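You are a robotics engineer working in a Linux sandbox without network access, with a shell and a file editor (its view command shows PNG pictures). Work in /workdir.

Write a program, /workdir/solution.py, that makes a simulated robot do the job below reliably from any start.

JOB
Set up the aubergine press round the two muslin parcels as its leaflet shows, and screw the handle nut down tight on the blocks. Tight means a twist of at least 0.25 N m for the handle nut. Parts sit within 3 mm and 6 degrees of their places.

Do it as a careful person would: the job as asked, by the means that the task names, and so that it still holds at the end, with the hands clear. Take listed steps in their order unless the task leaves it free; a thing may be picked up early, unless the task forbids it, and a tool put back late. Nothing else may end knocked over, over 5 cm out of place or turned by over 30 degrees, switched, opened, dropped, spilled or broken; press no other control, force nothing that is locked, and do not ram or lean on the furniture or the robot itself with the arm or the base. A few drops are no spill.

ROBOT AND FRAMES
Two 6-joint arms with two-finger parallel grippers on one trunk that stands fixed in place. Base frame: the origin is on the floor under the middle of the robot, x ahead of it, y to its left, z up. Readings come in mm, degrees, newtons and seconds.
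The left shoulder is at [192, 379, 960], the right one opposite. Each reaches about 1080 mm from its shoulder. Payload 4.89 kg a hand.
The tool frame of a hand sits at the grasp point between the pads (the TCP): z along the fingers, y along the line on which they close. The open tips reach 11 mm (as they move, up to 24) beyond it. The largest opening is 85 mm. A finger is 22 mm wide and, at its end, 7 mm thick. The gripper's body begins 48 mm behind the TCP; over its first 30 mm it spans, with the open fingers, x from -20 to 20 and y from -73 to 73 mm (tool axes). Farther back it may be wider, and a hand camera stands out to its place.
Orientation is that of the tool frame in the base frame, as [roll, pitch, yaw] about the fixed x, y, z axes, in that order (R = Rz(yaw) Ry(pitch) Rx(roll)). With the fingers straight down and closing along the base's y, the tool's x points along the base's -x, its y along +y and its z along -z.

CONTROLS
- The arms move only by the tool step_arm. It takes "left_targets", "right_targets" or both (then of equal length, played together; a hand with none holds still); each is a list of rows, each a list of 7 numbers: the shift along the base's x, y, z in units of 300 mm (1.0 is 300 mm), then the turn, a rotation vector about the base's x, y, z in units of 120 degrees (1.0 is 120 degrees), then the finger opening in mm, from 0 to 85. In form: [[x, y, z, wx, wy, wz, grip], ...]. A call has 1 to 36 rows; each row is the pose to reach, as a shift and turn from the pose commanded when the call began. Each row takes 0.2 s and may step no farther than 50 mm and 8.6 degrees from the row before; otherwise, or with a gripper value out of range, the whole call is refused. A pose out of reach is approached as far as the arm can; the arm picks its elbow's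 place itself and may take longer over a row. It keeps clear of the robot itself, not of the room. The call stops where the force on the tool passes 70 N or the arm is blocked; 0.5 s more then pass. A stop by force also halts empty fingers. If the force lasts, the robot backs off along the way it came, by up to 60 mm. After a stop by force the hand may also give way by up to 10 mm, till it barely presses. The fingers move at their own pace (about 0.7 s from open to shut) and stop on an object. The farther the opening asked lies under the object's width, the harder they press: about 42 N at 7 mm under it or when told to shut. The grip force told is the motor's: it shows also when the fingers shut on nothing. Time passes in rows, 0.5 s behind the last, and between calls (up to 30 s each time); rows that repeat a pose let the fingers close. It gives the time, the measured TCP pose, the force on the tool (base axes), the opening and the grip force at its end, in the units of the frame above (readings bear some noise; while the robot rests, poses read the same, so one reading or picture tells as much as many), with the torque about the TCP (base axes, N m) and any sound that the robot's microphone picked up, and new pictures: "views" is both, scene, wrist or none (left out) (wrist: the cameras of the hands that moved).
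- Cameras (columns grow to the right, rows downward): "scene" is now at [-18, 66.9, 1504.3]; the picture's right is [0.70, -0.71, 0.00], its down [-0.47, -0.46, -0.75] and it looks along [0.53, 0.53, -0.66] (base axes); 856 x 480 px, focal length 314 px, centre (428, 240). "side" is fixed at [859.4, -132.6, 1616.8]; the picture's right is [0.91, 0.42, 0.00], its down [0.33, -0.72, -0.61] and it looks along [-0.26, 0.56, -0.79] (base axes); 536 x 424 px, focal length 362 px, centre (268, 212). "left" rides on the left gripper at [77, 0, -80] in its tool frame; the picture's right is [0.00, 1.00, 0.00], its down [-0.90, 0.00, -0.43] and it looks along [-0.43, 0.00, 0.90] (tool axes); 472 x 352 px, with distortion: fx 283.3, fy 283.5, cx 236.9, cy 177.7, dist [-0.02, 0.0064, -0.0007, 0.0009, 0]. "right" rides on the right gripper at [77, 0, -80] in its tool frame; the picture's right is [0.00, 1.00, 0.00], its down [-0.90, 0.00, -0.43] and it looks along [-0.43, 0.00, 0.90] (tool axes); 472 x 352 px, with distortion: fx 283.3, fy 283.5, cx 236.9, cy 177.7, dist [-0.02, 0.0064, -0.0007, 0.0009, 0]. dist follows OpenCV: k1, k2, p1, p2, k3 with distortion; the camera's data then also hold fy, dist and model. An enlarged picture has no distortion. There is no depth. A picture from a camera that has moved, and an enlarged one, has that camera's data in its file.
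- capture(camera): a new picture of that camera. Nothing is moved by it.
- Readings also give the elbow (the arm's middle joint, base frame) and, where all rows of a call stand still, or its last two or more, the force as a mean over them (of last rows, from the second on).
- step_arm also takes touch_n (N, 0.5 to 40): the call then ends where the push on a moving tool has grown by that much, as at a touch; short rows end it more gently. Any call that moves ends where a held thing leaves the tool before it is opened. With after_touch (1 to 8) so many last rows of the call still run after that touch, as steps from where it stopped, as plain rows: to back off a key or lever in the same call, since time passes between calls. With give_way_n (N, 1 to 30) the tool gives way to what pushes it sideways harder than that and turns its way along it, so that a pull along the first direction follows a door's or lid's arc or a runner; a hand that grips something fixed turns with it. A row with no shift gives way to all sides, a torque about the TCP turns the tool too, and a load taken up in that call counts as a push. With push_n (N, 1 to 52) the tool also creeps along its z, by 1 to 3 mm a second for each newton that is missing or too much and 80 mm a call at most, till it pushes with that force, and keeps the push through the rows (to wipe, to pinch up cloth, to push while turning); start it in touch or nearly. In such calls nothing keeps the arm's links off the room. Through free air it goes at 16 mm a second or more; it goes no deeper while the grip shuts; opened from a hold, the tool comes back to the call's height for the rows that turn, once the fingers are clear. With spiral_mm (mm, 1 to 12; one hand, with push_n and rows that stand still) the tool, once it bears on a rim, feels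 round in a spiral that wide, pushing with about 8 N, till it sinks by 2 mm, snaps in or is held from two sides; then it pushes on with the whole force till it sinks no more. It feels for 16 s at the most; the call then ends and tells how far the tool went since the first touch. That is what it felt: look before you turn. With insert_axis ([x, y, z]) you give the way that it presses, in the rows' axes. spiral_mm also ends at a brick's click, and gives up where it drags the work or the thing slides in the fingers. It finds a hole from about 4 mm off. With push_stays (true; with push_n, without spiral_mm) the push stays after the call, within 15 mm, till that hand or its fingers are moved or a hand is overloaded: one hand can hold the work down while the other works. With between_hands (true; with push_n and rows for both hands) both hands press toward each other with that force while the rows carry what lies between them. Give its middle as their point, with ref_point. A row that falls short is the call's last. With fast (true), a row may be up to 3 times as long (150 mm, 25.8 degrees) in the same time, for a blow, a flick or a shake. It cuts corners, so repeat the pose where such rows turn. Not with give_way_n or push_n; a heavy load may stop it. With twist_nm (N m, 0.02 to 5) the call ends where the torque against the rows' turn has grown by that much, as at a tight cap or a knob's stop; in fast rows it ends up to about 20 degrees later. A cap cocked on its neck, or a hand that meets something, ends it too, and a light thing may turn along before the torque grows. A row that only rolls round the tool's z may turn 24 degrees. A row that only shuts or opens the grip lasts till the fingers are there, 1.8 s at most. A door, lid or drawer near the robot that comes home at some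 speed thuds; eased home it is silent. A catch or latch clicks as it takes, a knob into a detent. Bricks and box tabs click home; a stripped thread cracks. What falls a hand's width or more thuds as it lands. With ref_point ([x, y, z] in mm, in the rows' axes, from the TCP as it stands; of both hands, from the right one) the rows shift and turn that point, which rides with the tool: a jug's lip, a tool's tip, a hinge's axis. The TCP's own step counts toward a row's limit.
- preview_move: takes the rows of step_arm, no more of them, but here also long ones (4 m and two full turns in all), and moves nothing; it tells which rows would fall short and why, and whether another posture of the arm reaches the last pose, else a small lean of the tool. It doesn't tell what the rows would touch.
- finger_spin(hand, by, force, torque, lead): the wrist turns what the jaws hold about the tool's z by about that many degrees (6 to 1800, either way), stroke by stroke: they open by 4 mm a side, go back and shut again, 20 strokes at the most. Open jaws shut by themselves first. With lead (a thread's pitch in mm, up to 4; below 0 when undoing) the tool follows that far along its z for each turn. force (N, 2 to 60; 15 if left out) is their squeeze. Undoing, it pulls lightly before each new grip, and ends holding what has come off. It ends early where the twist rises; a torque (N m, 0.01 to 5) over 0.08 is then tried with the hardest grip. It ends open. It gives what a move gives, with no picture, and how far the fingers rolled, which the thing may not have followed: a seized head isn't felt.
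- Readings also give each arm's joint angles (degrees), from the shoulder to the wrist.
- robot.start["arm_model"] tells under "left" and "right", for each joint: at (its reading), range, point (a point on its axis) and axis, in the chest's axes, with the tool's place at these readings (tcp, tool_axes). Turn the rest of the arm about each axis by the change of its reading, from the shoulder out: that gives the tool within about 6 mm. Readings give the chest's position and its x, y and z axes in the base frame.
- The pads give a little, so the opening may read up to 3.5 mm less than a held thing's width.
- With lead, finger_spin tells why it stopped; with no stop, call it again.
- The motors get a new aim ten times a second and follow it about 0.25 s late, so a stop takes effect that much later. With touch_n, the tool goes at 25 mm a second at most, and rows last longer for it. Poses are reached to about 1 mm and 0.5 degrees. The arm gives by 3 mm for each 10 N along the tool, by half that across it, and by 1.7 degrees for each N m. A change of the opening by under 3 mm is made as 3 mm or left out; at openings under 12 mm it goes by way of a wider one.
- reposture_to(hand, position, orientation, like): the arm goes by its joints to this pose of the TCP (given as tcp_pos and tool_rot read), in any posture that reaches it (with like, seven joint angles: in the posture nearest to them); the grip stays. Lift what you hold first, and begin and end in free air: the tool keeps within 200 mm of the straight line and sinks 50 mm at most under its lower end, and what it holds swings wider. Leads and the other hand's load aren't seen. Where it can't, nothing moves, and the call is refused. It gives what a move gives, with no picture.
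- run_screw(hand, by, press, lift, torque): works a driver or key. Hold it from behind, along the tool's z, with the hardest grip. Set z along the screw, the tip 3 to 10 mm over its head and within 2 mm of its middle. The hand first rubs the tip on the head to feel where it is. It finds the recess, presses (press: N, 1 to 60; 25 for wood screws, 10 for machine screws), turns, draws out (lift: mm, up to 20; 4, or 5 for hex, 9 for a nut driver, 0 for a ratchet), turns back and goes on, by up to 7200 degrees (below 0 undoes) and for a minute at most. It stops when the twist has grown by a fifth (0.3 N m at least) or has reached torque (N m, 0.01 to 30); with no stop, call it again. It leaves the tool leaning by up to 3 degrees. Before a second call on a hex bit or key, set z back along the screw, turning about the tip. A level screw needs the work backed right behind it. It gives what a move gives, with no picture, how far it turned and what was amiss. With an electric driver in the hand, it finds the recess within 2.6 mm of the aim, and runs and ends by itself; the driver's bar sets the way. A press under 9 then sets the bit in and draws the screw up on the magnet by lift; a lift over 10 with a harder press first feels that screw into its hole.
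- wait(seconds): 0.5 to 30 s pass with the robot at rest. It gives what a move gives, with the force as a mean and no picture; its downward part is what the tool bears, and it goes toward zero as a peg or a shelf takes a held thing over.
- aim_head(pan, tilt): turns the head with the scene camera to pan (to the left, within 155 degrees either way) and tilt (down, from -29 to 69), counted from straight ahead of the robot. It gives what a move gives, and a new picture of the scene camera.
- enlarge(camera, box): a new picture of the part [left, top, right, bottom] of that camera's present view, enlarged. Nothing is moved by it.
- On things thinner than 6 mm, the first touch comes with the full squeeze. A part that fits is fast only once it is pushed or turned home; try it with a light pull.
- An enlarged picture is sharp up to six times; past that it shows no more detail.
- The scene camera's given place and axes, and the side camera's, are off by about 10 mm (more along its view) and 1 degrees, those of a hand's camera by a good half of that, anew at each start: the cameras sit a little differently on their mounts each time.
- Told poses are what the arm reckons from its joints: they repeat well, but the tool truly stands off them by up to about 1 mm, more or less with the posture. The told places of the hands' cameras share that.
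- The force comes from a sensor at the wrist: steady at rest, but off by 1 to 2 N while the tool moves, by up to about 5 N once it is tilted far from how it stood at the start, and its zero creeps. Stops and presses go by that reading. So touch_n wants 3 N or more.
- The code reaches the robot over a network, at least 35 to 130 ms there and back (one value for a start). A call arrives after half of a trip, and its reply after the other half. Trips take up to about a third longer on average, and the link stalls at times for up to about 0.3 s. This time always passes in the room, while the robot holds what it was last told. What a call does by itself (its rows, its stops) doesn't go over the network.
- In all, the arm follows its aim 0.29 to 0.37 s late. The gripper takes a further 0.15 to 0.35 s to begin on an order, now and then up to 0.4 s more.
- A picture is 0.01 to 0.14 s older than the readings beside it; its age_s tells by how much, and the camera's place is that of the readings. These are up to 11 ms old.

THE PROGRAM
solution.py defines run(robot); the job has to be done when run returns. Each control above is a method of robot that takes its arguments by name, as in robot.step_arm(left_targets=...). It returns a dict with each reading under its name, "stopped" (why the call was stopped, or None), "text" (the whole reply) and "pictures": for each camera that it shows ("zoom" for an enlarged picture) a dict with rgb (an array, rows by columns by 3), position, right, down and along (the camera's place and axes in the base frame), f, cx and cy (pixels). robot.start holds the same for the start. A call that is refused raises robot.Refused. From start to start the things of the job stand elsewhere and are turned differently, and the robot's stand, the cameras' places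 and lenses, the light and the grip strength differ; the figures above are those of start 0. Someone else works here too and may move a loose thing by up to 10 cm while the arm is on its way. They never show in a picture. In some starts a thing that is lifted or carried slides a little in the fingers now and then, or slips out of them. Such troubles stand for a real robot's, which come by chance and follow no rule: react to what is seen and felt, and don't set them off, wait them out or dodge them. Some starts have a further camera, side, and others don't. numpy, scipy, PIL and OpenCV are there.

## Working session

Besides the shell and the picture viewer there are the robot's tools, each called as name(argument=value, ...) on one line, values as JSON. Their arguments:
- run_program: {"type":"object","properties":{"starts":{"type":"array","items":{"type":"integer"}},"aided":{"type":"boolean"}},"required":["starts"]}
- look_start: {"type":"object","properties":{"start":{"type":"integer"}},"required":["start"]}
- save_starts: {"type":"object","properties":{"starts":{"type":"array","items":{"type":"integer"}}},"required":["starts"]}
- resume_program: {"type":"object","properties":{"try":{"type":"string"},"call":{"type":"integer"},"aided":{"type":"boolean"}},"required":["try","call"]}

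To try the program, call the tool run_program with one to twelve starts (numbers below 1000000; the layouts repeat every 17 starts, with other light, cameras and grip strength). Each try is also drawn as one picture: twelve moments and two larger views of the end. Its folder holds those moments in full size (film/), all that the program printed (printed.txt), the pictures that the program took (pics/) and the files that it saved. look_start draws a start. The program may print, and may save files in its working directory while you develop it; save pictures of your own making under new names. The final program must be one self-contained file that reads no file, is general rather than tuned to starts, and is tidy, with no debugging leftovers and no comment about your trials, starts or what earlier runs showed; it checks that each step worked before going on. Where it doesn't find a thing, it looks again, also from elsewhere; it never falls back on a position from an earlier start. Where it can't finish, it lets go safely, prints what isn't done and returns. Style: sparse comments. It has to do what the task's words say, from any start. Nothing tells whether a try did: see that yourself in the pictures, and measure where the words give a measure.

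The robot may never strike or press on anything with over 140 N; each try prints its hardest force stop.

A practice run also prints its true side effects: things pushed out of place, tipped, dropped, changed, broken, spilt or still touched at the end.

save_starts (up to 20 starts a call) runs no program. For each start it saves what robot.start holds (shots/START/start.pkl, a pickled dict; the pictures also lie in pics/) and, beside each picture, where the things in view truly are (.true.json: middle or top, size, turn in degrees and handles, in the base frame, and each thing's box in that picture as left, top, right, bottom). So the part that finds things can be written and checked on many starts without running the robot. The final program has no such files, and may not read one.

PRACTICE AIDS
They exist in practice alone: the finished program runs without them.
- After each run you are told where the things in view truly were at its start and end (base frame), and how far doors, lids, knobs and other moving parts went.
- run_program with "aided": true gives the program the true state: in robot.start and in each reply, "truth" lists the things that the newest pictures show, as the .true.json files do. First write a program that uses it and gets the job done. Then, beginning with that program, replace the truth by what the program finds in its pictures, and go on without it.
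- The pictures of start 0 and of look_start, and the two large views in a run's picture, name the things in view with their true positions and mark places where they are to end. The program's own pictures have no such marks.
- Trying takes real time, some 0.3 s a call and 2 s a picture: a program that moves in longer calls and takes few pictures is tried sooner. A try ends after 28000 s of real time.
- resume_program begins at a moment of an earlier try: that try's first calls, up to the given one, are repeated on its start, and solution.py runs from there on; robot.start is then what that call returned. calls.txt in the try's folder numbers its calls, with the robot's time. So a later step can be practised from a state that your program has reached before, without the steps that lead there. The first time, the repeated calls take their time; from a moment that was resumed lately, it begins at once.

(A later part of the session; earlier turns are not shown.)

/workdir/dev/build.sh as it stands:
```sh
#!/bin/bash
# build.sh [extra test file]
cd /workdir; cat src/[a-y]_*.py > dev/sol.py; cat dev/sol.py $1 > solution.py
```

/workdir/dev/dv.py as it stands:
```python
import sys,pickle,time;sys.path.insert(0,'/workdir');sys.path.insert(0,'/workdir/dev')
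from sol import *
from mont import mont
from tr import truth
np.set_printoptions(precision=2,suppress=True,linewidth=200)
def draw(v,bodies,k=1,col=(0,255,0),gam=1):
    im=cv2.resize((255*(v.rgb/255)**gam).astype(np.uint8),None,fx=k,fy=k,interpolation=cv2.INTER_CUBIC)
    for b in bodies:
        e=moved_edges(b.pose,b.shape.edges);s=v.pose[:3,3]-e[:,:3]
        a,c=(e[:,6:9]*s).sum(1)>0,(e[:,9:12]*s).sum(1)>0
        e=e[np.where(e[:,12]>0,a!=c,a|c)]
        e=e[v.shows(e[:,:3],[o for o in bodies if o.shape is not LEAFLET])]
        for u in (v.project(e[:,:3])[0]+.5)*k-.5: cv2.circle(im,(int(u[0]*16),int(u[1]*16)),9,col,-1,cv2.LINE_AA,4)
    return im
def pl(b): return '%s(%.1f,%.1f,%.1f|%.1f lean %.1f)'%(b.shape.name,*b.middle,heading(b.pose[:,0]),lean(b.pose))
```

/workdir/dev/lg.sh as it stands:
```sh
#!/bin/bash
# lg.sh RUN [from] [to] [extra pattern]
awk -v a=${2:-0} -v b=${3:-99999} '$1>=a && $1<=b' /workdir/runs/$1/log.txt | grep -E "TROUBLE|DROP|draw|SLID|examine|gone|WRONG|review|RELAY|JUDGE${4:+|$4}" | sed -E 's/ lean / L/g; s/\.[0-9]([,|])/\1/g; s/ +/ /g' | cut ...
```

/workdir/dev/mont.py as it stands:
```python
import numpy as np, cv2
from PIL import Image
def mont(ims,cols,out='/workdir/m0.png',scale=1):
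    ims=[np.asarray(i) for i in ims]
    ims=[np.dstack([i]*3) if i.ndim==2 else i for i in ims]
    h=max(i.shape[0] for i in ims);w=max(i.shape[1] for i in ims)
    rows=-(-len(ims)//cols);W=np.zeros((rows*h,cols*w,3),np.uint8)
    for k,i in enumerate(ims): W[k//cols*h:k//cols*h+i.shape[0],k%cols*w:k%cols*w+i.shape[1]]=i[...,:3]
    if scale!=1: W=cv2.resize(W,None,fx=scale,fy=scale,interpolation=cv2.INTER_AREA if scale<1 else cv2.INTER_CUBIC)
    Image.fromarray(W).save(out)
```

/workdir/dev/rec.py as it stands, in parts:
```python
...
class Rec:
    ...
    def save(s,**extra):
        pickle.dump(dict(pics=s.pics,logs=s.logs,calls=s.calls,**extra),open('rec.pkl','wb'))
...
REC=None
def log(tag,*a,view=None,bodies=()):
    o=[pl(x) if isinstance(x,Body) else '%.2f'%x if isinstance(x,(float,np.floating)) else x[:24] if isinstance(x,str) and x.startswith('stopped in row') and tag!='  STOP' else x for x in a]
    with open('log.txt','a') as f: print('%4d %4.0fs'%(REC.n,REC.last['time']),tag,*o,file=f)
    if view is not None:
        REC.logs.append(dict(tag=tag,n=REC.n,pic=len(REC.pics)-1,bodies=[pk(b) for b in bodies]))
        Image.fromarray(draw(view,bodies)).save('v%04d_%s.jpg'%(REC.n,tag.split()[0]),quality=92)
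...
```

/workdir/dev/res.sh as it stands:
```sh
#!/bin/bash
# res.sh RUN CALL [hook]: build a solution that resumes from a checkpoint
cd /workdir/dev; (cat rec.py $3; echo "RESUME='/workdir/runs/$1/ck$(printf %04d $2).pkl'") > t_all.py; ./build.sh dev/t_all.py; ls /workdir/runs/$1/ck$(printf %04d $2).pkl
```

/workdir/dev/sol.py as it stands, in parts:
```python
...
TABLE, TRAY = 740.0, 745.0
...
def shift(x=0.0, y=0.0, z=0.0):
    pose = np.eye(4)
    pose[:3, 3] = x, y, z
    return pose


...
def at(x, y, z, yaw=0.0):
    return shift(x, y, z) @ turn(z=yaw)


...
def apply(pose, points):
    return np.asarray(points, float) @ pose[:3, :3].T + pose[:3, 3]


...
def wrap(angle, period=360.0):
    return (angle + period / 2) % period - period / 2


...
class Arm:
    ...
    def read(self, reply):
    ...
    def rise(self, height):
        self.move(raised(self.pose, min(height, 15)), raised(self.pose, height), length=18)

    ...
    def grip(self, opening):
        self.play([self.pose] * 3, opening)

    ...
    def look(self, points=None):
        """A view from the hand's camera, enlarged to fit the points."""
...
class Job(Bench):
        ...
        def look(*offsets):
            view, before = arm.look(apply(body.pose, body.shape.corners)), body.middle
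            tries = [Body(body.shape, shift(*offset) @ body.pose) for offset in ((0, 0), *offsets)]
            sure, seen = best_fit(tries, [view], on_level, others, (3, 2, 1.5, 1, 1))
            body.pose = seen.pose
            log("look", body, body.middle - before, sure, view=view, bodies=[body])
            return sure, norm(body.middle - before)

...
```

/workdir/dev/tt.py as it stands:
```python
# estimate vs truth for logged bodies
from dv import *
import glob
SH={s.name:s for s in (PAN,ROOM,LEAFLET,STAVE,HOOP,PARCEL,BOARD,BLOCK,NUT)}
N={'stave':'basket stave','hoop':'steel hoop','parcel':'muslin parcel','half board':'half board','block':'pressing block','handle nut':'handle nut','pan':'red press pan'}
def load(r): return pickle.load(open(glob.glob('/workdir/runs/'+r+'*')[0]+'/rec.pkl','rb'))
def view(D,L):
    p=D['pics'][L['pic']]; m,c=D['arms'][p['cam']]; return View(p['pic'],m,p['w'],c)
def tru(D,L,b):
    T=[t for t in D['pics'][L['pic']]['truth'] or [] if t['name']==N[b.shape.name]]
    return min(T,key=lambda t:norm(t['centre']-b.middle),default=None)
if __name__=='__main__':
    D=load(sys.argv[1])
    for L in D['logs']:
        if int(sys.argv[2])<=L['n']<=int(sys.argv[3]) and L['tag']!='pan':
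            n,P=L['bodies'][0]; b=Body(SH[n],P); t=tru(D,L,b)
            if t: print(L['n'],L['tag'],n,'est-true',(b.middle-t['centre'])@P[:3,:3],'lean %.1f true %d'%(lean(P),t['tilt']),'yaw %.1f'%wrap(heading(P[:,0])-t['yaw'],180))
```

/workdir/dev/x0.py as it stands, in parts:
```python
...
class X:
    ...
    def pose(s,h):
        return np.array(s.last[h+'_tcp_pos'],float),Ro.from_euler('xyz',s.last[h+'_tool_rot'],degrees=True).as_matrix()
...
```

run_program(starts=[28,29,30,31,32,33])

```text
start 28: the program ran to its end; ended at 832 s after 415 calls; force stops 0; side effects: none; picture: runs/024_start28/film.png
truly, at the start (base frame, mm): red press pan middle [764.0, -6.0, 813.0], turned 91.0 degrees; basket stave middle [799.0, 355.0, 795.0], turned 18.0 degrees; basket stave middle [883.0, 205.0, 795.0], turned -26.0 degrees; basket stave middle [946.0, 174.0, 795.0], turned -123.0 degrees; basket stave middle [850.0, 160.0, 795.0], turned -90.0 degrees; basket stave middle [990.0, 262.0, 790.0], turned 128.0 degrees; basket stave middle [895.0, 303.0, 795.0], turned 112.0 degrees; basket stave middle [889.0, 243.0, 795.0], turned -4.0 degrees; basket stave middle [896.0, 136.0, 795.0], turned -67.0 degrees; steel hoop middle [738.0, 229.0, 754.0], turned -148.0 degrees; muslin parcel middle [888.0, -238.0, 771.0], turned -94.0 degrees; half board middle [831.0, -219.0, 758.0], turned -85.0 degrees; pressing block middle [720.0, -193.0, 757.0], turned -94.0 degrees; muslin parcel middle [880.0, -354.0, 771.0], turned -94.0 degrees; half board middle [810.0, -349.0, 758.0], turned -94.0 degrees; pressing block middle [716.0, -245.0, 757.0], turned -94.0 degrees
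truly, at the end (base frame, mm): red press pan middle [834.0, -57.0, 813.0], turned 95.0 degrees; basket stave middle [820.0, -4.0, 802.0], turned 5.0 degrees; basket stave middle [879.0, -53.0, 802.0], turned -85.0 degrees; basket stave middle [866.0, -92.0, 802.0], turned -130.0 degrees; basket stave middle [771.0, -62.0, 802.0], turned 95.0 degrees; basket stave middle [830.0, -111.0, 802.0], turned -174.0 degrees; basket stave middle [784.0, -23.0, 802.0], turned -130.0 degrees; basket stave middle [859.0, -16.0, 802.0], turned -40.0 degrees; basket stave middle [790.0, -99.0, 802.0], turned -40.0 degrees; steel hoop middle [824.0, -57.0, 845.0], turned -67.0 degrees; muslin parcel middle [852.0, -55.0, 792.0], turned -85.0 degrees; half board middle [799.0, -61.0, 831.0], turned 96.0 degrees; pressing block middle [826.0, -75.0, 852.0], turned -83.0 degrees; muslin parcel middle [799.0, -59.0, 792.0], turned 96.0 degrees; half board middle [852.0, -54.0, 831.0], turned -84.0 degrees; pressing block middle [824.0, -40.0, 852.0], turned -84.0 degrees
tight 16 t=832 ['the stave slipped out']

start 29: the program ran to its end; ended at 770 s after 388 calls; force stops 0; side effects: none; picture: runs/024_start29/film.png
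truly, at the start (base frame, mm): red press pan middle [750.0, -60.0, 813.0], turned -81.0 degrees; basket stave middle [827.0, 175.0, 795.0], turned -79.0 degrees; basket stave middle [888.0, 261.0, 795.0], turned 80.0 degrees; basket stave middle [987.0, 265.0, 790.0], turned -44.0 degrees; basket stave middle [769.0, 303.0, 795.0], turned -124.0 degrees; basket stave middle [920.0, 290.0, 795.0], turned -90.0 degrees; basket stave middle [952.0, 194.0, 795.0], turned 98.0 degrees; basket stave middle [689.0, 85.0, 795.0], turned -141.0 degrees; basket stave middle [886.0, 83.0, 795.0], turned 20.0 degrees; steel hoop middle [737.0, 200.0, 754.0], turned -90.0 degrees; muslin parcel middle [889.0, -272.0, 771.0], turned 99.0 degrees; half board middle [809.0, -268.0, 758.0], turned -88.0 degrees; pressing block middle [678.0, -235.0, 757.0], turned 75.0 degrees; muslin parcel middle [882.0, -382.0, 771.0], turned -88.0 degrees; half board middle [813.0, -384.0, 758.0], turned -88.0 degrees; pressing block middle [683.0, -286.0, 757.0], turned 100.0 degrees
truly, at the end (base frame, mm): red press pan middle [750.0, -60.0, 813.0], turned -81.0 degrees; basket stave middle [751.0, -6.0, 802.0], turned 9.0 degrees; basket stave middle [706.0, -67.0, 802.0], turned -81.0 degrees; basket stave middle [812.0, -50.0, 802.0], turned -81.0 degrees; basket stave middle [716.0, -27.0, 802.0], turned 54.0 degrees; basket stave middle [727.0, -102.0, 802.0], turned 144.0 degrees; basket stave middle [767.0, -113.0, 802.0], turned -171.0 degrees; basket stave middle [803.0, -91.0, 802.0], turned -126.0 degrees; basket stave middle [791.0, -15.0, 802.0], turned -36.0 degrees; steel hoop middle [759.0, -59.0, 845.0], turned -126.0 degrees; muslin parcel middle [733.0, -63.0,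 792.0], turned 99.0 degrees; half board middle [785.0, -55.0, 831.0], turned -82.0 degrees; pressing block middle [761.0, -76.0, 852.0], turned 99.0 degrees; muslin parcel middle [786.0, -56.0, 792.0], turned -82.0 degrees; half board middle [732.0, -63.0, 831.0], turned 98.0 degrees; pressing block middle [757.0, -40.0, 852.0], turned 98.0 degrees
tight 16 t=770 []

start 30: the program ran to its end; ended at 785 s after 395 calls; force stops 0; side effects: none; picture: runs/024_start30/film.png
truly, at the start (base frame, mm): red press pan middle [830.0, -111.0, 813.0], turned 82.0 degrees; basket stave middle [896.0, 183.0, 795.0], turned -112.0 degrees; basket stave middle [884.0, 109.0, 795.0], turned -132.0 degrees; basket stave middle [737.0, 246.0, 795.0], turned -102.0 degrees; basket stave middle [710.0, 43.0, 795.0], turned -152.0 degrees; basket stave middle [920.0, 240.0, 795.0], turned -90.0 degrees; basket stave middle [824.0, 211.0, 795.0], turned -85.0 degrees; basket stave middle [988.0, 224.0, 790.0], turned -135.0 degrees; basket stave middle [949.0, 47.0, 795.0], turned 96.0 degrees; steel hoop middle [737.0, 150.0, 754.0], turned -90.0 degrees; muslin parcel middle [876.0, -306.0, 771.0], turned -89.0 degrees; half board middle [807.0, -307.0, 758.0], turned -89.0 degrees; pressing block middle [705.0, -275.0, 757.0], turned -89.0 degrees; muslin parcel middle [878.0, -422.0, 771.0], turned -89.0 degrees; half board middle [809.0, -423.0, 758.0], turned -89.0 degrees; pressing block middle [706.0, -327.0, 757.0], turned -89.0 degrees
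truly, at the end (base frame, mm): red press pan middle [830.0, -111.0, 813.0], turned 82.0 degrees; basket stave middle [828.0, -56.0, 802.0], turned 172.0 degrees; basket stave middle [875.0, -117.0, 802.0], turned -97.0 degrees; basket stave middle [788.0, -67.0, 802.0], turned -143.0 degrees; basket stave middle [854.0, -152.0, 802.0], turned -143.0 degrees; basket stave middle [778.0, -142.0, 802.0], turned -53.0 degrees; basket stave middle [768.0, -102.0, 802.0], turned -97.0 degrees; basket stave middle [814.0, -163.0, 802.0], turned 172.0 degrees; basket stave middle [864.0, -77.0, 802.0], turned 127.0 degrees; steel hoop middle [822.0, -109.0, 845.0], turned -22.0 degrees; muslin parcel middle [795.0, -106.0, 792.0], turned 83.0 degrees; half board middle [847.0, -113.0, 831.0], turned -98.0 degrees; pressing block middle [819.0, -126.0, 852.0], turned -98.0 degrees; muslin parcel middle [848.0, -113.0, 792.0], turned -98.0 degrees; half board middle [794.0, -106.0, 831.0], turned 82.0 degrees; pressing block middle [824.0, -93.0, 852.0], turned 83.0 degrees
tight 16 t=785 ["the half board isn't where it was"]

start 31: the program ran to its end; ended at 744 s after 376 calls; force stops 0; side effects: none; picture: runs/024_start31/film.png
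truly, at the start (base frame, mm): red press pan middle [763.0, -63.0, 813.0], turned -8.0 degrees; basket stave middle [834.0, 302.0, 795.0], turned -88.0 degrees; basket stave middle [989.0, 216.0, 790.0], turned -129.0 degrees; basket stave middle [803.0, 115.0, 795.0], turned 45.0 degrees; basket stave middle [744.0, 102.0, 795.0], turned 151.0 degrees; basket stave middle [989.0, 270.0, 790.0], turned 176.0 degrees; basket stave middle [907.0, 245.0, 795.0], turned -88.0 degrees; basket stave middle [883.0, 105.0, 795.0], turned -71.0 degrees; basket stave middle [938.0, 132.0, 795.0], turned 73.0 degrees; steel hoop middle [725.0, 208.0, 754.0], turned -88.0 degrees; muslin parcel middle [902.0, -282.0, 771.0], turned -87.0 degrees; half board middle [832.0, -285.0, 758.0], turned -87.0 degrees; pressing block middle [667.0, -318.0, 757.0], turned 175.0 degrees; muslin parcel middle [908.0, -408.0, 771.0], turned -75.0 degrees; half board middle [837.0, -401.0, 758.0], turned -87.0 degrees; pressing block middle [731.0, -323.0, 757.0], turned 148.0 degrees
truly, at the end (base frame, mm): red press pan middle [762.0, -63.0, 813.0], turned -8.0 degrees; basket stave middle [731.0, -11.0, 802.0], turned 37.0 degrees; basket stave middle [796.0, -98.0, 802.0], turned -143.0 degrees; basket stave middle [720.0, -86.0, 802.0], turned -53.0 degrees; basket stave middle [772.0, -1.0, 802.0], turned 172.0 degrees; basket stave middle [806.0, -22.0, 802.0], turned 127.0 degrees; basket stave middle [711.0, -46.0, 802.0], turned 82.0 degrees; basket stave middle [756.0, -108.0, 802.0], turned -8.0 degrees; basket stave middle [817.0, -62.0, 802.0], turned 82.0 degrees; steel hoop middle [763.0, -54.0, 845.0], turned -35.0 degrees; muslin parcel middle [759.0, -79.0, 792.0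], turned 172.0 degrees; half board middle [768.0, -29.0, 831.0], turned -8.0 degrees; pressing block middle [780.0, -56.0, 852.0], turned -9.0 degrees; muslin parcel middle [767.0, -27.0, 792.0], turned -13.0 degrees; half board middle [760.0, -80.0, 831.0], turned 171.0 degrees; pressing block middle [746.0, -51.0, 852.0], turned 171.0 degrees
tight 16 t=744 []

start 32: the program ran to its end; ended at 879 s after 452 calls; force stops 0; side effects: none; picture: runs/024_start32/film.png
truly, at the start (base frame, mm): red press pan middle [859.0, -27.0, 813.0], turned -179.0 degrees; basket stave middle [841.0, 323.0, 795.0], turned -88.0 degrees; basket stave middle [885.0, 263.0, 795.0], turned -88.0 degrees; basket stave middle [944.0, 192.0, 795.0], turned -76.0 degrees; basket stave middle [876.0, 157.0, 795.0], turned 114.0 degrees; basket stave middle [879.0, 208.0, 795.0], turned -83.0 degrees; basket stave middle [987.0, 272.0, 790.0], turned -90.0 degrees; basket stave middle [915.0, 205.0, 795.0], turned -88.0 degrees; basket stave middle [766.0, 128.0, 795.0], turned -64.0 degrees; steel hoop middle [728.0, 254.0, 754.0], turned 106.0 degrees; muslin parcel middle [882.0, -241.0, 771.0], turned -89.0 degrees; half board middle [813.0, -242.0, 758.0], turned -89.0 degrees; pressing block middle [711.0, -209.0, 757.0], turned -89.0 degrees; muslin parcel middle [883.0, -357.0, 771.0], turned -89.0 degrees; half board middle [814.0, -358.0, 758.0], turned -89.0 degrees; pressing block middle [712.0, -261.0, 757.0], turned -89.0 degrees
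truly, at the end (base frame, mm): red press pan middle [816.0, -20.0, 813.0], turned 166.0 degrees; basket stave middle [768.0, -57.0, 802.0], turned 121.0 degrees; basket stave middle [762.0, -15.0, 802.0], turned -104.0 degrees; basket stave middle [860.0, -1.0, 802.0], turned -59.0 degrees; basket stave middle [800.0, -81.0, 802.0], turned 166.0 degrees; basket stave middle [867.0, -41.0, 802.0], turned -104.0 degrees; basket stave middle [786.0, 18.0, 802.0], turned -149.0 degrees; basket stave middle [827.0, 24.0, 802.0], turned -14.0 degrees; basket stave middle [842.0, -75.0, 802.0], turned -149.0 degrees; steel hoop middle [814.0, -28.0, 845.0], turned -87.0 degrees; muslin parcel middle [807.0, -54.0, 792.0], turned 166.0 degrees; half board middle [809.0, -55.0, 831.0], turned 166.0 degrees; pressing block middle [833.0, -33.0, 852.0], turned -13.0 degrees; muslin parcel middle [819.0, -3.0, 792.0], turned -14.0 degrees; half board middle [821.0, -4.0, 831.0], turned -15.0 degrees; pressing block middle [798.0, -25.0, 852.0], turned -15.0 degrees
tight 16 t=879 ["the parcel doesn't go into its place"]

start 33: the program ran to its end; ended at 753 s after 373 calls; force stops 0; side effects: none; picture: runs/024_start33/film.png
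truly, at the start (base frame, mm): red press pan middle [737.0, -79.0, 813.0], turned -91.0 degrees; basket stave middle [872.0, 250.0, 795.0], turned 95.0 degrees; basket stave middle [779.0, 78.0, 795.0], turned -23.0 degrees; basket stave middle [739.0, 284.0, 795.0], turned 116.0 degrees; basket stave middle [681.0, 77.0, 795.0], turned 147.0 degrees; basket stave middle [984.0, 253.0, 790.0], turned -90.0 degrees; basket stave middle [863.0, 180.0, 795.0], turned -37.0 degrees; basket stave middle [796.0, 282.0, 795.0], turned -138.0 degrees; basket stave middle [864.0, 106.0, 795.0], turned 95.0 degrees; steel hoop middle [699.0, 177.0, 754.0], turned -1.0 degrees; muslin parcel middle [895.0, -286.0, 771.0], turned -91.0 degrees; half board middle [826.0, -285.0, 758.0], turned -91.0 degrees; pressing block middle [725.0, -250.0, 757.0], turned -91.0 degrees; muslin parcel middle [894.0, -402.0, 771.0], turned -91.0 degrees; half board middle [825.0, -401.0, 758.0], turned -91.0 degrees; pressing block middle [724.0, -302.0, 757.0], turned -91.0 degrees
truly, at the end (base frame, mm): red press pan middle [737.0, -79.0, 813.0], turned -91.0 degrees; basket stave middle [706.0, -117.0, 802.0], turned -46.0 degrees; basket stave middle [782.0, -118.0, 802.0], turned 44.0 degrees; basket stave middle [746.0, -25.0, 802.0], turned 179.0 degrees; basket stave middle [800.0, -80.0, 802.0], turned -91.0 degrees; basket stave middle [745.0, -133.0, 802.0], turned 179.0 degrees; basket stave middle [692.0, -78.0, 802.0], turned -91.0 degrees; basket stave middle [708.0, -40.0, 802.0], turned -136.0 degrees; basket stave middle [784.0, -41.0, 802.0], turned -46.0 degrees; steel hoop middle [745.0, -79.0, 845.0], turned -77.0 degrees; muslin parcel middle [773.0, -79.0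, 792.0], turned -88.0 degrees; half board middle [771.0, -80.0, 831.0], turned -92.0 degrees; pressing block middle [745.0, -97.0, 852.0], turned 89.0 degrees; muslin parcel middle [720.0, -79.0, 792.0], turned 89.0 degrees; half board middle [720.0, -79.0, 831.0], turned 89.0 degrees; pressing block middle [745.0, -61.0, 852.0], turned -92.0 degrees
tight 16 t=753 []
```

```bash
cd /workdir; ls runs/024_start32 | grep -v -E '^(v0|ck0)' ; ls runs/024_start32/film | head -30; grep -rl "truly" runs/024_start32 | head; for s in 28 30 32; do echo == $s; dev/lg.sh 024_start$s 0 9999 'fetch|tight'; done; for s in 29 31 33; do echo == $s; dev/lg.sh 024_start$s 0 9999 'tight'; done
```

```text
calls.txt
film
film.png
log.txt
pics
printed.txt
rec.pkl
solution.py
00_0s.png
01_40s.png
02_83s.png
03_125s.png
04_159s.png
05_201s.png
06_285s.png
07_351s.png
08_441s.png
09_547s.png
10_754s.png
11_879s.png
== 28
 79 179s TROUBLE the stave slipped out
 95 209s examine stave(892,302,795|109.6 L0.0) 0.92 stave(893,302,795|109.5 L0.2) 0.91 0.79
 161 343s hold [-2.5 0.06 -2.68 -0.04 1.54 -0.05] 0.90 12.10 [ 2.6 -1.5] 0.72 0.55 SLID
 166 352s plan 7 stave(945,174,795|54.3 L0.0) left 20.00 12 28 4.08 RELAY [691.74 -56.05]
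 406 817s tight [0. 0.12 0.01 0.09 0.19 0.21 0.32 0.39] 29.20 None
== 30
 204 421s TROUBLE the half board isn't where it was
 221 453s examine half board(864,-342,758|-90.0 L0.0) 0.78 half board(864,-342,757|-90.1 L0.6) 0.78 0.64
 386 771s tight [0. 0.2 0.25 0.19 0.16 0.11 0. 0.14 0.22 0.38 0.41] 29.50 None
== 32
 47 126s fetch [-45.11 6.14] 11.60 [-0.6 -1.5 -0.5] None
 50 134s fetched [-13.2 0.16 -14.08 -0.12 -0.5 0.08] [ 1.4 -1.7 -18.7] stopped in row 7 (left h
 74 172s TROUBLE the parcel doesn't go into its place
 96 216s review 0 16
 426 836s tight [0. 0.08 0.12 0.09 0.24 0.3 0.33 0.35 0.26 0.28 0.23] 30.00 None
 443 864s tight [0. 0.12 0.16 0.21 0.32 0.35 0.37 0.36 0.34 0.24 0.26] 30.00 None
== 29
 218 451s plan 12 half board(812,-384,758|-88.0 L0.0) right 0.00 12.40 28.40 0.00 RELAY [ 808.61 -294.83]
 379 756s tight [ 0. 0.19 0.23 0.16 0.09 -0.03 -0.01 0.23 0.31 0.3 0.39] 29.60 None
== 31
 367 729s tight [0. 0.04 0.13 0.2 0.23 0.2 0.29 0.34 0.36 0.39] 29.50 None
== 33
 122 277s hold [ -1.68 -1.22 -12.92 -0.04 1.3 0.08] 0.92 12.20 [13. 1.5] 0.66 0.42 SLID
 364 738s tight [ 0. 0.27 0.2 0.12 0.01 -0.02 0.31 0.47] 29.30 None
```

View /workdir/runs/024_start32/film.png

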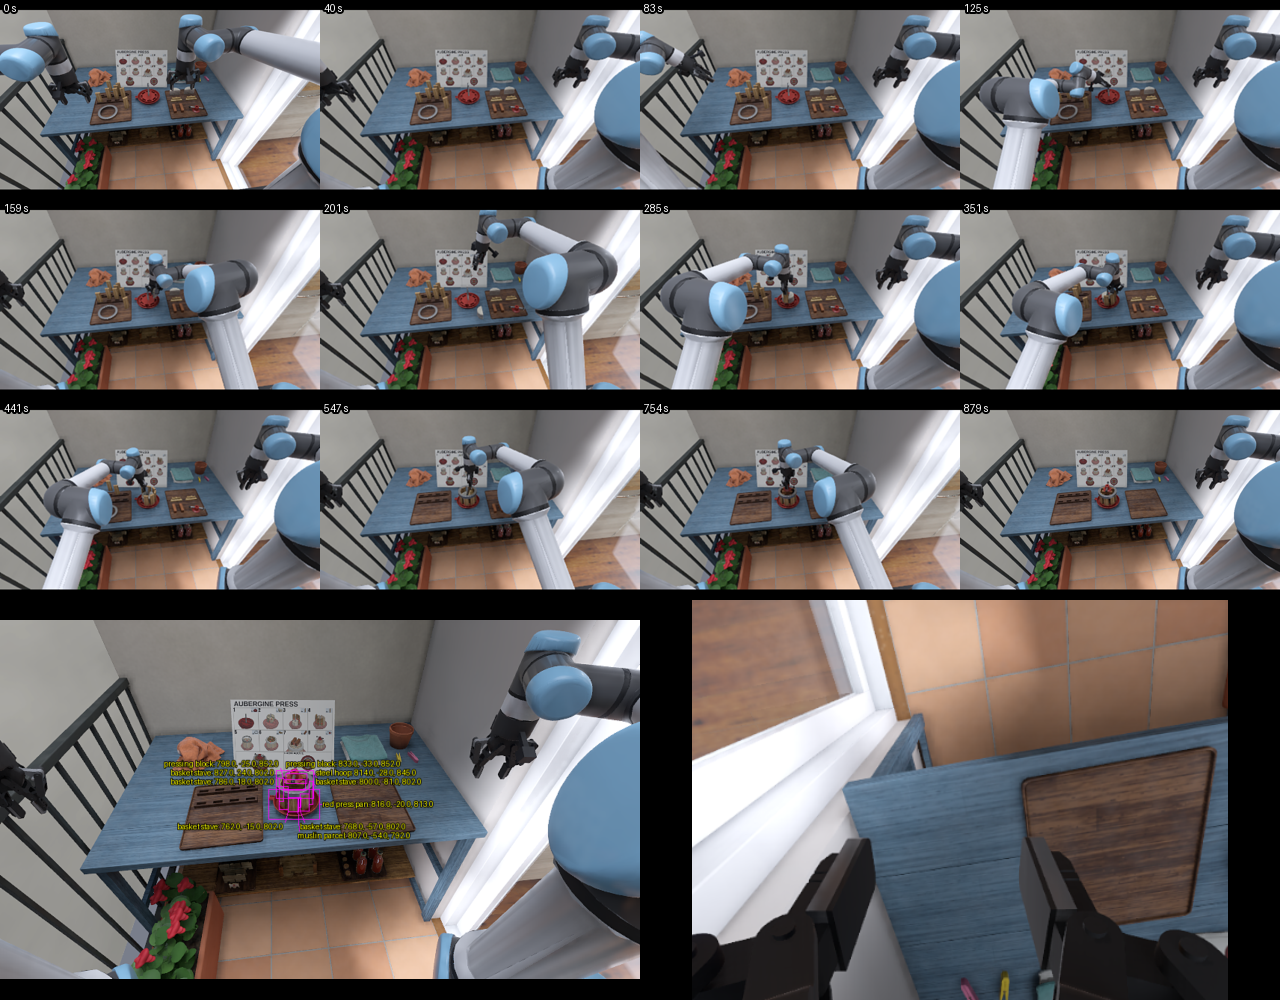

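```bash
cd /workdir; grep -h JUDGE runs/0{17,18,19,20,23}*/log.txt | cut -c1-200; for s in 31 33; do echo == $s; awk '$1<80' runs/024_start$s/log.txt | grep -E "plan|seat|placed|other|set |hold|grip" | sed -E 's/ +/ /g' | cut -c1-170; done; echo == 32;  awk '$1>50 && $1<100' runs/024_start32/log.txt | sed -E 's/ +/ /g' | cut -c1-170
```

```text
 416  970s JUDGE stave 3.1/4 3.9/5 84.3/163 12.1/13 3.2/5 2.4/4 6.3/23 1.1/1; hoop 292.5/0; parcel 4.1/6 9.4/9; half b 211.9/84 322.1/84; block 213.1/84 259.7/84
 552 1271s JUDGE stave 211.9/83 252.5/8 168.5/83 102.1/11 308.5/85 311.3/41 153.8/45 141.8/21; hoop 285.2/0; parcel 1.5/0 2.4/3; half b 249.7/172 361.3/172; block 230.4/8 263.6/7
 423  802s JUDGE stave 1.7/1 1.0/0 1.6/1 0.6/0 1.1/0 0.7/0 1.3/1 0.7/0; hoop 1.9/0; parcel 1.2/3 1.2/0; half b 1.1/0 0.9/0; block 1.0/0 2.1/1
 419  830s JUDGE stave 1.0/0 0.9/0 0.9/1 1.0/0 0.7/1 0.6/180 0.9/1 1.2/0; hoop 1.7/0; parcel 1.1/1 1.6/3; half b 0.7/1 0.9/1; block 1.3/1 2.6/1
 471  933s JUDGE stave 0.8/0 1.0/0 1.0/0 1.0/0 0.7/0 0.6/0 1.4/0 1.1/1; hoop 1.0/0; parcel 1.2/0 1.7/2; half b 1.0/0 1.4/0; block 2.0/0 2.5/0
 447  870s JUDGE stave 0.7/0 1.3/0 1.2/0 0.5/0 1.3/0 0.5/0 0.6/0 0.9/0; hoop 0.6/0; parcel 0.5/0 1.4/1; half b 0.7/0 1.3/0; block 0.7/1 0.6/0
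 398  784s JUDGE stave x8 1.3/1; hoop x1 0.2/0; parcel x2 0.6/1; half b x2 0.8/1; block x2 1.6/1
 402  890s JUDGE stave x8 400.9/90; hoop x1 280.8/0; parcel x2 1.4/0; half b x2 338.6/7; block x2 242.8/24
 448  890s JUDGE stave x8 1.3/1; hoop x1 1.8/0; parcel x2 1.4/1; half b x2 1.5/0; block x2 2.3/1
 383  732s JUDGE stave x8 1.1/0; hoop x1 0.8/0; parcel x2 1.1/1; half b x2 1.3/1; block x2 1.6/1
 422  807s JUDGE stave x8 1.0/1; hoop x1 0.4/0; parcel x2 2.1/1; half b x2 1.4/0; block x2 1.3/3
 627 1450s JUDGE stave x8 351.7/88; hoop x1 247.3/0; parcel x2 263.3/79; half b x2 345.6/19; block x2 283.2/2
 460 1182s JUDGE stave x8 143.2/90; hoop x1 275.1/0; parcel x2 2.3/0; half b x2 338.6/7; block x2 242.8/24
 494 1026s JUDGE stave x8 1.3/1; hoop x1 0.3/0; parcel x2 1.7/1; half b x2 1.3/1; block x2 1.8/1
 699 1623s JUDGE stave x8 1.0/1; hoop x1 1.2/0; parcel x2 1.4/2; half b x2 1.4/1; block x2 1.2/3
== 31
 41 100s plan 0 parcel(907.0,-406.0,771.0|-74.7 lean 0.0) right 12.00 34.50 50.50 2.12 direct
 46 120s grip 33.60 37.60 [-0.4 -0.1 -0.1]
 48 122s hold [ 0.02 0.78 0.05 -0. -0.05 -0.06] 0.91 33.60 [ 1.3 -3. ] 0.68 0.70
 50 127s hold [ 0.01 0.02 0.03 -0. -0.02 -0.05] 0.86 33.60 [ 3.9 -7.5] 0.66 0.62
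 51 132s set [ 0.12 -0.52 -0.85 0.33 -0.27 0.09] [-0.6 -0.6 0.1] [ 0.1 -0.11 0.02] stopped in row 19 (right
 52 132s seat [-0.14 -1. 0. ] 0.67 height 0.68 0.77
 55 136s placed 0 [-0.34 -1.35 0.04] 0.88 0.92
 55 136s plan 1 parcel(900.9,-280.2,771.0|-87.3 lean 0.0) right 12.00 34.50 50.50 2.12 direct
 60 147s grip 33.60 42.40 [-0.4 0.1 0. ]
 62 149s hold [0.02 0.55 0.04 0.04 0.05 0.13] 0.85 33.60 [ 2.6 -4.5] 0.64 0.64
 64 154s hold [-0. 0.31 0.01 0. 0.01 -0.02] 0.89 33.60 [-0. 0.] 0.72 0.73
 65 159s set [-0.49 0.19 -0.44 0.26 -0.07 0.1 ] [ 0.1 -0.3 0.3] [ 0.09 -0.02 0.01] stopped in row 19 (right
 66 159s seat [0.09 0.19 0. ] 0.17 height 0.38 0.93
 69 162s other 0 [-2.04 1.28 0.01] 0.25 0.72
 69 162s placed 1 [-0.07 0.73 0.01] 0.23 0.98
 69 162s plan 2 stave(937.3,130.7,795.0|72.3 lean 0.0) left 15.00 32 48 5.50 direct
 75 178s grip 31.90 46.70 [-0.3 -0.3 -0.6]
 77 179s hold [0.13 0.01 0.01 0.01 0.03 0.05] 0.78 31.90 [-0. 0.] 0.77 0.77
 79 183s hold [ 0.07 0.04 -0.01 0.03 0.01 0.01] 0.81 31.90 [-0. 0.] 0.73 0.73
== 33
 41 102s plan 0 parcel(895.0,-286.3,771.0|-90.6 lean 0.0) right 12.00 34.50 50.50 2.12 direct
 46 123s grip 33.80 30.20 [-0.9 0.1 -0.3]
 48 125s hold [ 0. 0.97 0.03 -0. 0.02 0.01] 0.89 33.80 [-0. 3.] 0.58 0.58
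 50 128s hold [0.05 0.07 0.01 0.02 0.01 0.1 ] 0.80 33.80 [-0. 6.] 0.65 0.70
 51 133s set [ 0.59 0.31 -0.05 -0.14 0.02 0.15] [-1. 0.8 0.4] [-0.09 -0.15 -0.02] stopped in row 19 (right
 52 133s seat [ 0.03 -0.05 0. ] 0.36 height 0.29 0.92
 55 136s placed 0 [0. 0.35 0.01] 0.65 0.98
 55 136s plan 1 parcel(893.9,-402.3,771.0|-90.7 lean 0.0) right 12.00 34.50 50.50 2.12 direct
 60 145s grip 33.80 29.60 [0.6 0.4 0.6]
 62 147s hold [-0.05 1.3 -0. 0.03 -0.02 -0.16] 0.89 33.80 [ 1.3 -3. ] 0.54 0.56
 65 156s hold [-0. 0.18 0.02 0.01 -0.02 -0.04] 0.91 33.80 [-0. 0.] 0.81 0.81
 66 161s set [ 0.45 -0.56 -0.74 0.04 -0.14 -0.12] [-1.1 0.9 4.7] [-0.2 0.13 0. ] None
 67 161s seat [ 0.79 -0.24 0. ] 0.19 height 0.66 0.92
 70 165s other 0 [ 1.59 -0.77 -0.02] 0.06 0.71
 70 165s placed 1 [ 1.03 -0.27 0.09] 0.21 0.99
 70 165s plan 2 stave(983.7,253.7,790.0|88.0 lean 0.0) left 15.00 32 48 6.21 direct
 76 180s grip 31.90 35.00 [-0.1 0.9 -0.9]
 78 182s hold [ 0.12 -0.11 -0.03 -0.06 0. 0. ] 0.96 31.90 [-0. 0.] 0.83 0.83
== 32
 53 138s pan [-0. -0.67 -0.16] 0.69
 53 138s === ck 0
 53 138s plan 0 parcel(884.1,-355.4,771.0|-88.7 lean 0.0) right 12.00 34.50 50.50 2.12 direct
 56 146s look parcel(883.7,-355.8,770.9|-89.3 lean 0.0) [-0.45 -0.37 -0. ] 0.97
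 57 150s down [-0.17 0.53 -0.27 -0.18 -0. 0.09] [ 0.2 -0.2 0.2] None
 58 150s look parcel(883.8,-355.2,771.0|-89.4 lean 0.0) [0.14 0.52 0. ] 0.97
 59 153s grip 34.00 28.30 [-0.4 0.2 -0.6]
 61 154s hold [ 0.08 1.23 -0.03 0.04 0.02 0.2 ] 0.93 33.60 [-0. 0.] 0.66 0.69
 63 159s hold [ 0.06 0.03 -0.02 0.03 0. 0.12] 0.83 33.60 [-0.01 0. ] 0.83 0.82
 63 159s pan [ 0.13 -0.53 0.02] 0.47
 64 163s set [-1.72 0.42 -8.07 -0.04 -0.42 -0.1 ] [-1. -0.7 0.5] [ 0.02 -0.12 0.07] stopped in row 15 (right
 65 163s pan [0.06 0.16 0.26] 0.48
 65 163s seat [-0.01 0.24 8.61] 0.46 height 8.61 0.83
 67 164s hold [ 0.02 0.05 -0. 0.02 0. 0.05] 0.92 33.60 [-0.01 0. ] 0.76 0.76
 67 164s pan [-0.05 0.08 -0. ] 0.51
 68 167s set [-2.28 0.39 -8.34 0.02 0.37 0.11] [-0.5 -0.1 -2. ] [ 0. -0.08 0.03] stopped in row 7 (right 
 69 167s pan [-0.07 -0.05 0.11] 0.51
 69 167s seat [0.25 0.23 8.51] 0.37 height 8.51 0.84
 71 168s hold [0. 0.03 0.01 0.01 0.01 0.03] 0.90 33.60 [ 2.59 -4.5 ] 0.76 0.75
 71 168s pan [-0.14 -0.03 -0.07] 0.52
 72 170s set [-2.24 -0.34 -7.71 0.01 -0.24 0.02] [-0.5 0.6 -0.8] [-0.08 -0.12 0.04] stopped in row 7 (right 
 73 170s pan [ 0.02 -0.08 -0.06] 0.51
 73 170s seat [ 0.59 -0.51 8.15] 0.31 height 8.15 0.83
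 74 172s TROUBLE the parcel doesn't go into its place
 81 185s hold [-0.01 0.08 0.06 0.02 0.08 0.13] 0.92 33.60 [-0. 0.] 0.77 0.87
 82 190s set_down [0.48 0.51 0.25 0.22 0.12 0.33] [0.3 0.1 0.7] stopped in row 20 (right
 84 193s === ck 0
 90 204s find_pan pan(815.7,-19.2,812.5|166.1 lean 0.0) 0.90
 96 216s pan [ 0.28 -0.1 -0.02] 0.84
 96 216s in press parcel(819.3,-1.0,791.3|-15.5 lean 0.1) 0.31 [-0.64 -0.22 -0.11] 1.63 
 96 216s in press parcel(808.6,-53.6,791.6|165.4 lean 0.2) 0.21 [ 1.63 -0.38 0.17] 0.73 
 96 216s review 0 16
 96 216s === ck 0
 96 216s plan 0 parcel(882.9,-238.5,771.0|-87.2 lean 0.0) right 20.00 34.50 50.50 3.01 direct
 98 220s look parcel(882.3,-239.7,770.9|-89.3 lean 0.0) [-0.61 -1.24 -0. ] 0.98
 99 224s down [-0.2 0.45 0.51 -0.02 -0. -0.33] [-0.1 0.1 -0.3] None
```

```bash
cd /workdir/dev; cat > z5.py <<'EOF'
from tt import *
import re
for r in sys.argv[1:]:
    D=load(r); L=open(glob.glob('/workdir/runs/'+r)[0]+'/log.txt').read().split('\n')
    plans=[(int(l.split()[0]),l.split()[3]) for l in L if ' plan ' in l]
    last={}; out=[]
    for p in D['pics']:
        T=p['truth'] or []; pan=[t for t in T if 'pan' in t['name']]
        if not pan: continue
        P=at(*pan[0]['centre'][:2],TABLE,pan[0]['yaw'])@shift(0,8.5,0)
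        for t in T:
            if 'parcel' in t['name']:
                q=apply(inv(P),t['centre'])
                if norm(q[:2])<40 and q[2]<54:
                    k=int(q[1]>0); y=wrap(t['yaw']-pan[0]['yaw'],180)
                    if k not in last or abs(y-last[k][0])>1.5 or norm(q[:2]-last[k][1])>1.9:
                        out.append('n%d s%s P%d y%.0f (%.1f,%.1f)'%(p['n'],[s for n,s in plans if n<p['n']][-1],k,y,q[0],q[1])); last[k]=y,q[:2]
    print(r,' | '.join(out))
EOF
python z5.py $(cd ../runs; ls -d 01[789]_* 020_start8 023*)
```

```text
017_start15 n56 s0 P1 y0 (0.2,25.7) | n70 s1 P0 y0 (1.0,-24.7) | n73 s1 P1 y2 (-0.7,26.8) | n189 s2 P0 y0 (-1.9,-24.4) | n194 s2 P1 y1 (-3.7,27.2) | n261 s2 P0 y2 (-4.1,-25.1) | n271 s2 P1 y0 (-5.7,27.5) | n277 s2 P0 y4 (-4.9,-24.0) | n277 s2 P1 y3 (-6.5,28.6) | n326 s2 P1 y5 (-7.4,29.7) | n371 s2 P1 y7 (-8.5,28.8) | n408 s2 P0 y6 (-4.1,-25.1) | n408 s2 P1 y9 (-8.4,29.8)
017_start4 n54 s0 P1 y0 (1.2,25.6) | n68 s1 P0 y1 (1.0,-24.7) | n71 s1 P1 y3 (1.4,27.6)
017_start5 n54 s0 P1 y0 (0.8,25.7) | n70 s1 P0 y0 (-0.4,-25.6) | n73 s1 P1 y2 (0.8,25.7)
017_start7 n53 s0 P1 y0 (-0.0,25.2) | n67 s1 P0 y0 (0.4,-24.8) | n70 s1 P1 y3 (-0.4,27.2)
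018_start15 n83 s0 P1 y1 (0.6,27.2) | n103 s1 P0 y0 (-0.1,-25.3)
018_start4 n53 s0 P1 y0 (-0.0,26.0) | n75 s1 P0 y0 (0.0,-25.8)
019_start10 n53 s0 P1 y-1 (-0.2,26.5) | n67 s1 P0 y0 (-0.4,-25.5)
019_start12 n53 s0 P1 y0 (0.5,26.9) | n68 s1 P0 y0 (0.3,-25.8)
019_start13 n53 s0 P1 y0 (0.1,26.9) | n67 s1 P0 y1 (0.5,-26.6)
019_start14 n52 s0 P1 y-1 (-0.8,25.7) | n80 s1 P0 y-1 (0.4,-25.6)
019_start2 n64 s0 P1 y-3 (0.6,26.5) | n80 s1 P0 y0 (0.7,-25.5) | n83 s1 P1 y-1 (0.6,26.5)
019_start8 n54 s0 P1 y0 (0.2,26.5)
020_start8 n54 s0 P1 y-1 (0.2,26.5) | n68 s1 P0 y-1 (1.4,-26.6) | n71 s1 P1 y1 (0.3,27.5)Traceback (most recent call last):
  File "/workdir/dev/z5.py", line 17, in <module>
    out.append('n%d s%s P%d y%.0f (%.1f,%.1f)'%(p['n'],[s for n,s in plans if n<p['n']][-1],k,y,q[0],q[1])); last[k]=y,q[:2]
                                                       ~~~~~~~~~~~~~~~~~~~~~~~~~~~~~~~~^^^^
IndexError: list index out of range
```

```bash
cd /workdir/dev; cat mv.py; python mv.py 024_start31 55 70 placed seat hold
```

```text
import sys,glob;sys.path.insert(0,'/workdir/dev')
from mont import *
d=glob.glob('/workdir/runs/'+sys.argv[1]+'*')[0]; a,b=int(sys.argv[2]),int(sys.argv[3]); pat=sys.argv[4] if len(sys.argv)>4 else ''
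F=[f for f in sorted(glob.glob(d+'/v*.jpg')) if a<=int(f.split('/v')[-1][:4])<=b and any(p in f.split('/')[-1] for p in pat.split(','))]
ims=[]
for f in F:
    im=np.array(Image.open(f)); cv2.putText(im,f.split('/')[-1][1:-4],(4,16),0,.55,(255,255,0),2); ims.append(im)
mont(ims,min(len(ims),3 if len(ims)<=9 else 4))
```

View /workdir/m0.png

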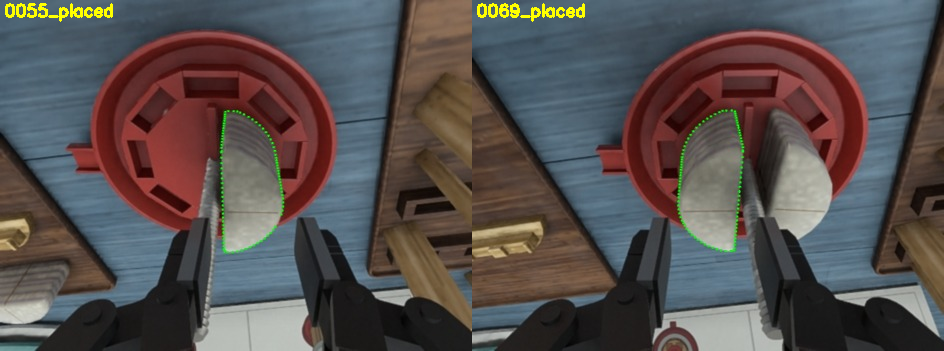

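```bash
cd /workdir/dev; cat > hook_p.py <<'EOF'

def ptruth(arm,tag):
    REC.capture(camera=arm.name); print(tag,[(t['centre'][:2],t['yaw']) for t in REC.truth if 'parcel' in t['name'] and t['centre'][2]>780],arm.pose[:3,3].round(1),arm.width,arm.force)
def let_go(self,arm):
    body=arm.held
    ptruth(arm,'held'); w=arm.width
    arm.grip(w+4); ptruth(arm,'open')
    v=arm.look(); Image.fromarray(v.rgb.astype(np.uint8)).save('open.png')
    Image.fromarray(REC.enlarge(camera=arm.name,box=[150,130,330,265])['pictures']['zoom']['rgb']).save('open2.png')
    arm.load=None
    for k in range(4):
        arm.rise(8); ptruth(arm,'rise')
    arm.rise(30); ptruth(arm,'rise')
    raise TimeoutError
Job.let_go=let_go
EOF
./res.sh 024_start31 55 hook_p.py
```

```text
/workdir/runs/024_start31/ck0055.pkl
```

resume_program(try="024_start31", call=55, aided=true)

```text
start 31: the program ran to its end; ended at 170 s after 27 calls; force stops 0; side effects: none; picture: runs/025_start31/film.png
truly, at the start (base frame, mm): red press pan middle [763.0, -63.0, 813.0], turned -8.0 degrees; basket stave middle [834.0, 302.0, 795.0], turned -88.0 degrees; basket stave middle [989.0, 216.0, 790.0], turned -129.0 degrees; basket stave middle [803.0, 115.0, 795.0], turned 45.0 degrees; basket stave middle [744.0, 102.0, 795.0], turned 151.0 degrees; basket stave middle [989.0, 270.0, 790.0], turned 176.0 degrees; basket stave middle [907.0, 245.0, 795.0], turned -88.0 degrees; basket stave middle [883.0, 105.0, 795.0], turned -71.0 degrees; basket stave middle [938.0, 132.0, 795.0], turned 73.0 degrees; steel hoop middle [725.0, 208.0, 754.0], turned -88.0 degrees; muslin parcel middle [902.0, -282.0, 771.0], turned -87.0 degrees; half board middle [832.0, -285.0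, 758.0], turned -87.0 degrees; pressing block middle [667.0, -318.0, 757.0], turned 175.0 degrees; muslin parcel middle [908.0, -408.0, 771.0], turned -75.0 degrees; half board middle [837.0, -401.0, 758.0], turned -87.0 degrees; pressing block middle [731.0, -323.0, 757.0], turned 148.0 degrees
truly, at the end (base frame, mm): red press pan middle [763.0, -63.0, 813.0], turned -8.0 degrees; basket stave middle [834.0, 302.0, 795.0], turned -88.0 degrees; basket stave middle [989.0, 216.0, 790.0], turned -129.0 degrees; basket stave middle [803.0, 115.0, 795.0], turned 45.0 degrees; basket stave middle [744.0, 102.0, 795.0], turned 151.0 degrees; basket stave middle [989.0, 270.0, 790.0], turned 176.0 degrees; basket stave middle [907.0, 245.0, 795.0], turned -88.0 degrees; basket stave middle [883.0, 105.0, 795.0], turned -71.0 degrees; basket stave middle [938.0, 132.0, 795.0], turned 73.0 degrees; steel hoop middle [725.0, 208.0, 754.0], turned -88.0 degrees; muslin parcel middle [759.0, -80.0, 792.0], turned 172.0 degrees; half board middle [832.0, -285.0, 758.0], turned -87.0 degrees; pressing block middle [667.0, -318.0, 757.0], turned 175.0 degrees; muslin parcel middle [767.0, -27.0, 792.0], turned -12.0 degrees; half board middle [837.0, -401.0, 758.0], turned -87.0 degrees; pressing block middle [731.0, -323.0, 757.0], turned 148.0 degrees
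held [([759.0, -80.0], 172.0), ([767.0, -29.0], -9.0)] [735.  -75.3 812.8] 34.1 [-0.3 -0.4  0.9]
open [([759.0, -80.0], 172.0), ([767.0, -27.0], -12.0)] [735.  -75.3 812.8] 37.9 [-0.7 -0.2  0.2]
rise [([759.0, -80.0], 172.0), ([767.0, -27.0], -12.0)] [734.9 -75.3 821. ] 37.9 [-0.5 -0.4 -0.9]
rise [([759.0, -80.0], 172.0), ([767.0, -27.0], -12.0)] [734.8 -75.1 829. ] 37.9 [-0.4 -0.6 -0.9]
rise [([759.0, -80.0], 172.0), ([767.0, -27.0], -12.0)] [734.9 -75.5 836.8] 37.9 [-0.2 -0.3 -0.5]
rise [([759.0, -80.0], 172.0), ([767.0, -27.0], -12.0)] [735.  -75.4 844.6] 37.9 [-0.5 -0.5 -0.4]
rise [([759.0, -80.0], 172.0), ([767.0, -27.0], -12.0)] [734.9 -75.2 874.4] 37.9 [-0.5  0.1 -0.4]
Traceback (most recent call last):
  File "solution.py", line 1923, in drive
    t=J.work()
  File "solution.py", line 1808, in work
    self.advance()
    ~~~~~~~~~~~~^^
  File "solution.py", line 1789, in advance
    self.put(arm, todo[0], plan.goal)
    ~~~~~~~~^^^^^^^^^^^^^^^^^^^^^^^^^
  File "solution.py", line 1620, in put
    self.built[k] = Body(shape, raised(self.let_go(arm).pose, -entry.drop))
                                       ~~~~~~~~~~~^^^^^
  File "solution.py", line 1950, in let_go
    raise TimeoutError
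TimeoutError
```

```bash
cd /workdir/dev; python -c "
from mont import *
mont([np.array(Image.open('/workdir/runs/025_start31/'+f)) for f in ('open.png','open2.png')],2,scale=1.5)"
```

```text
(no output)
```

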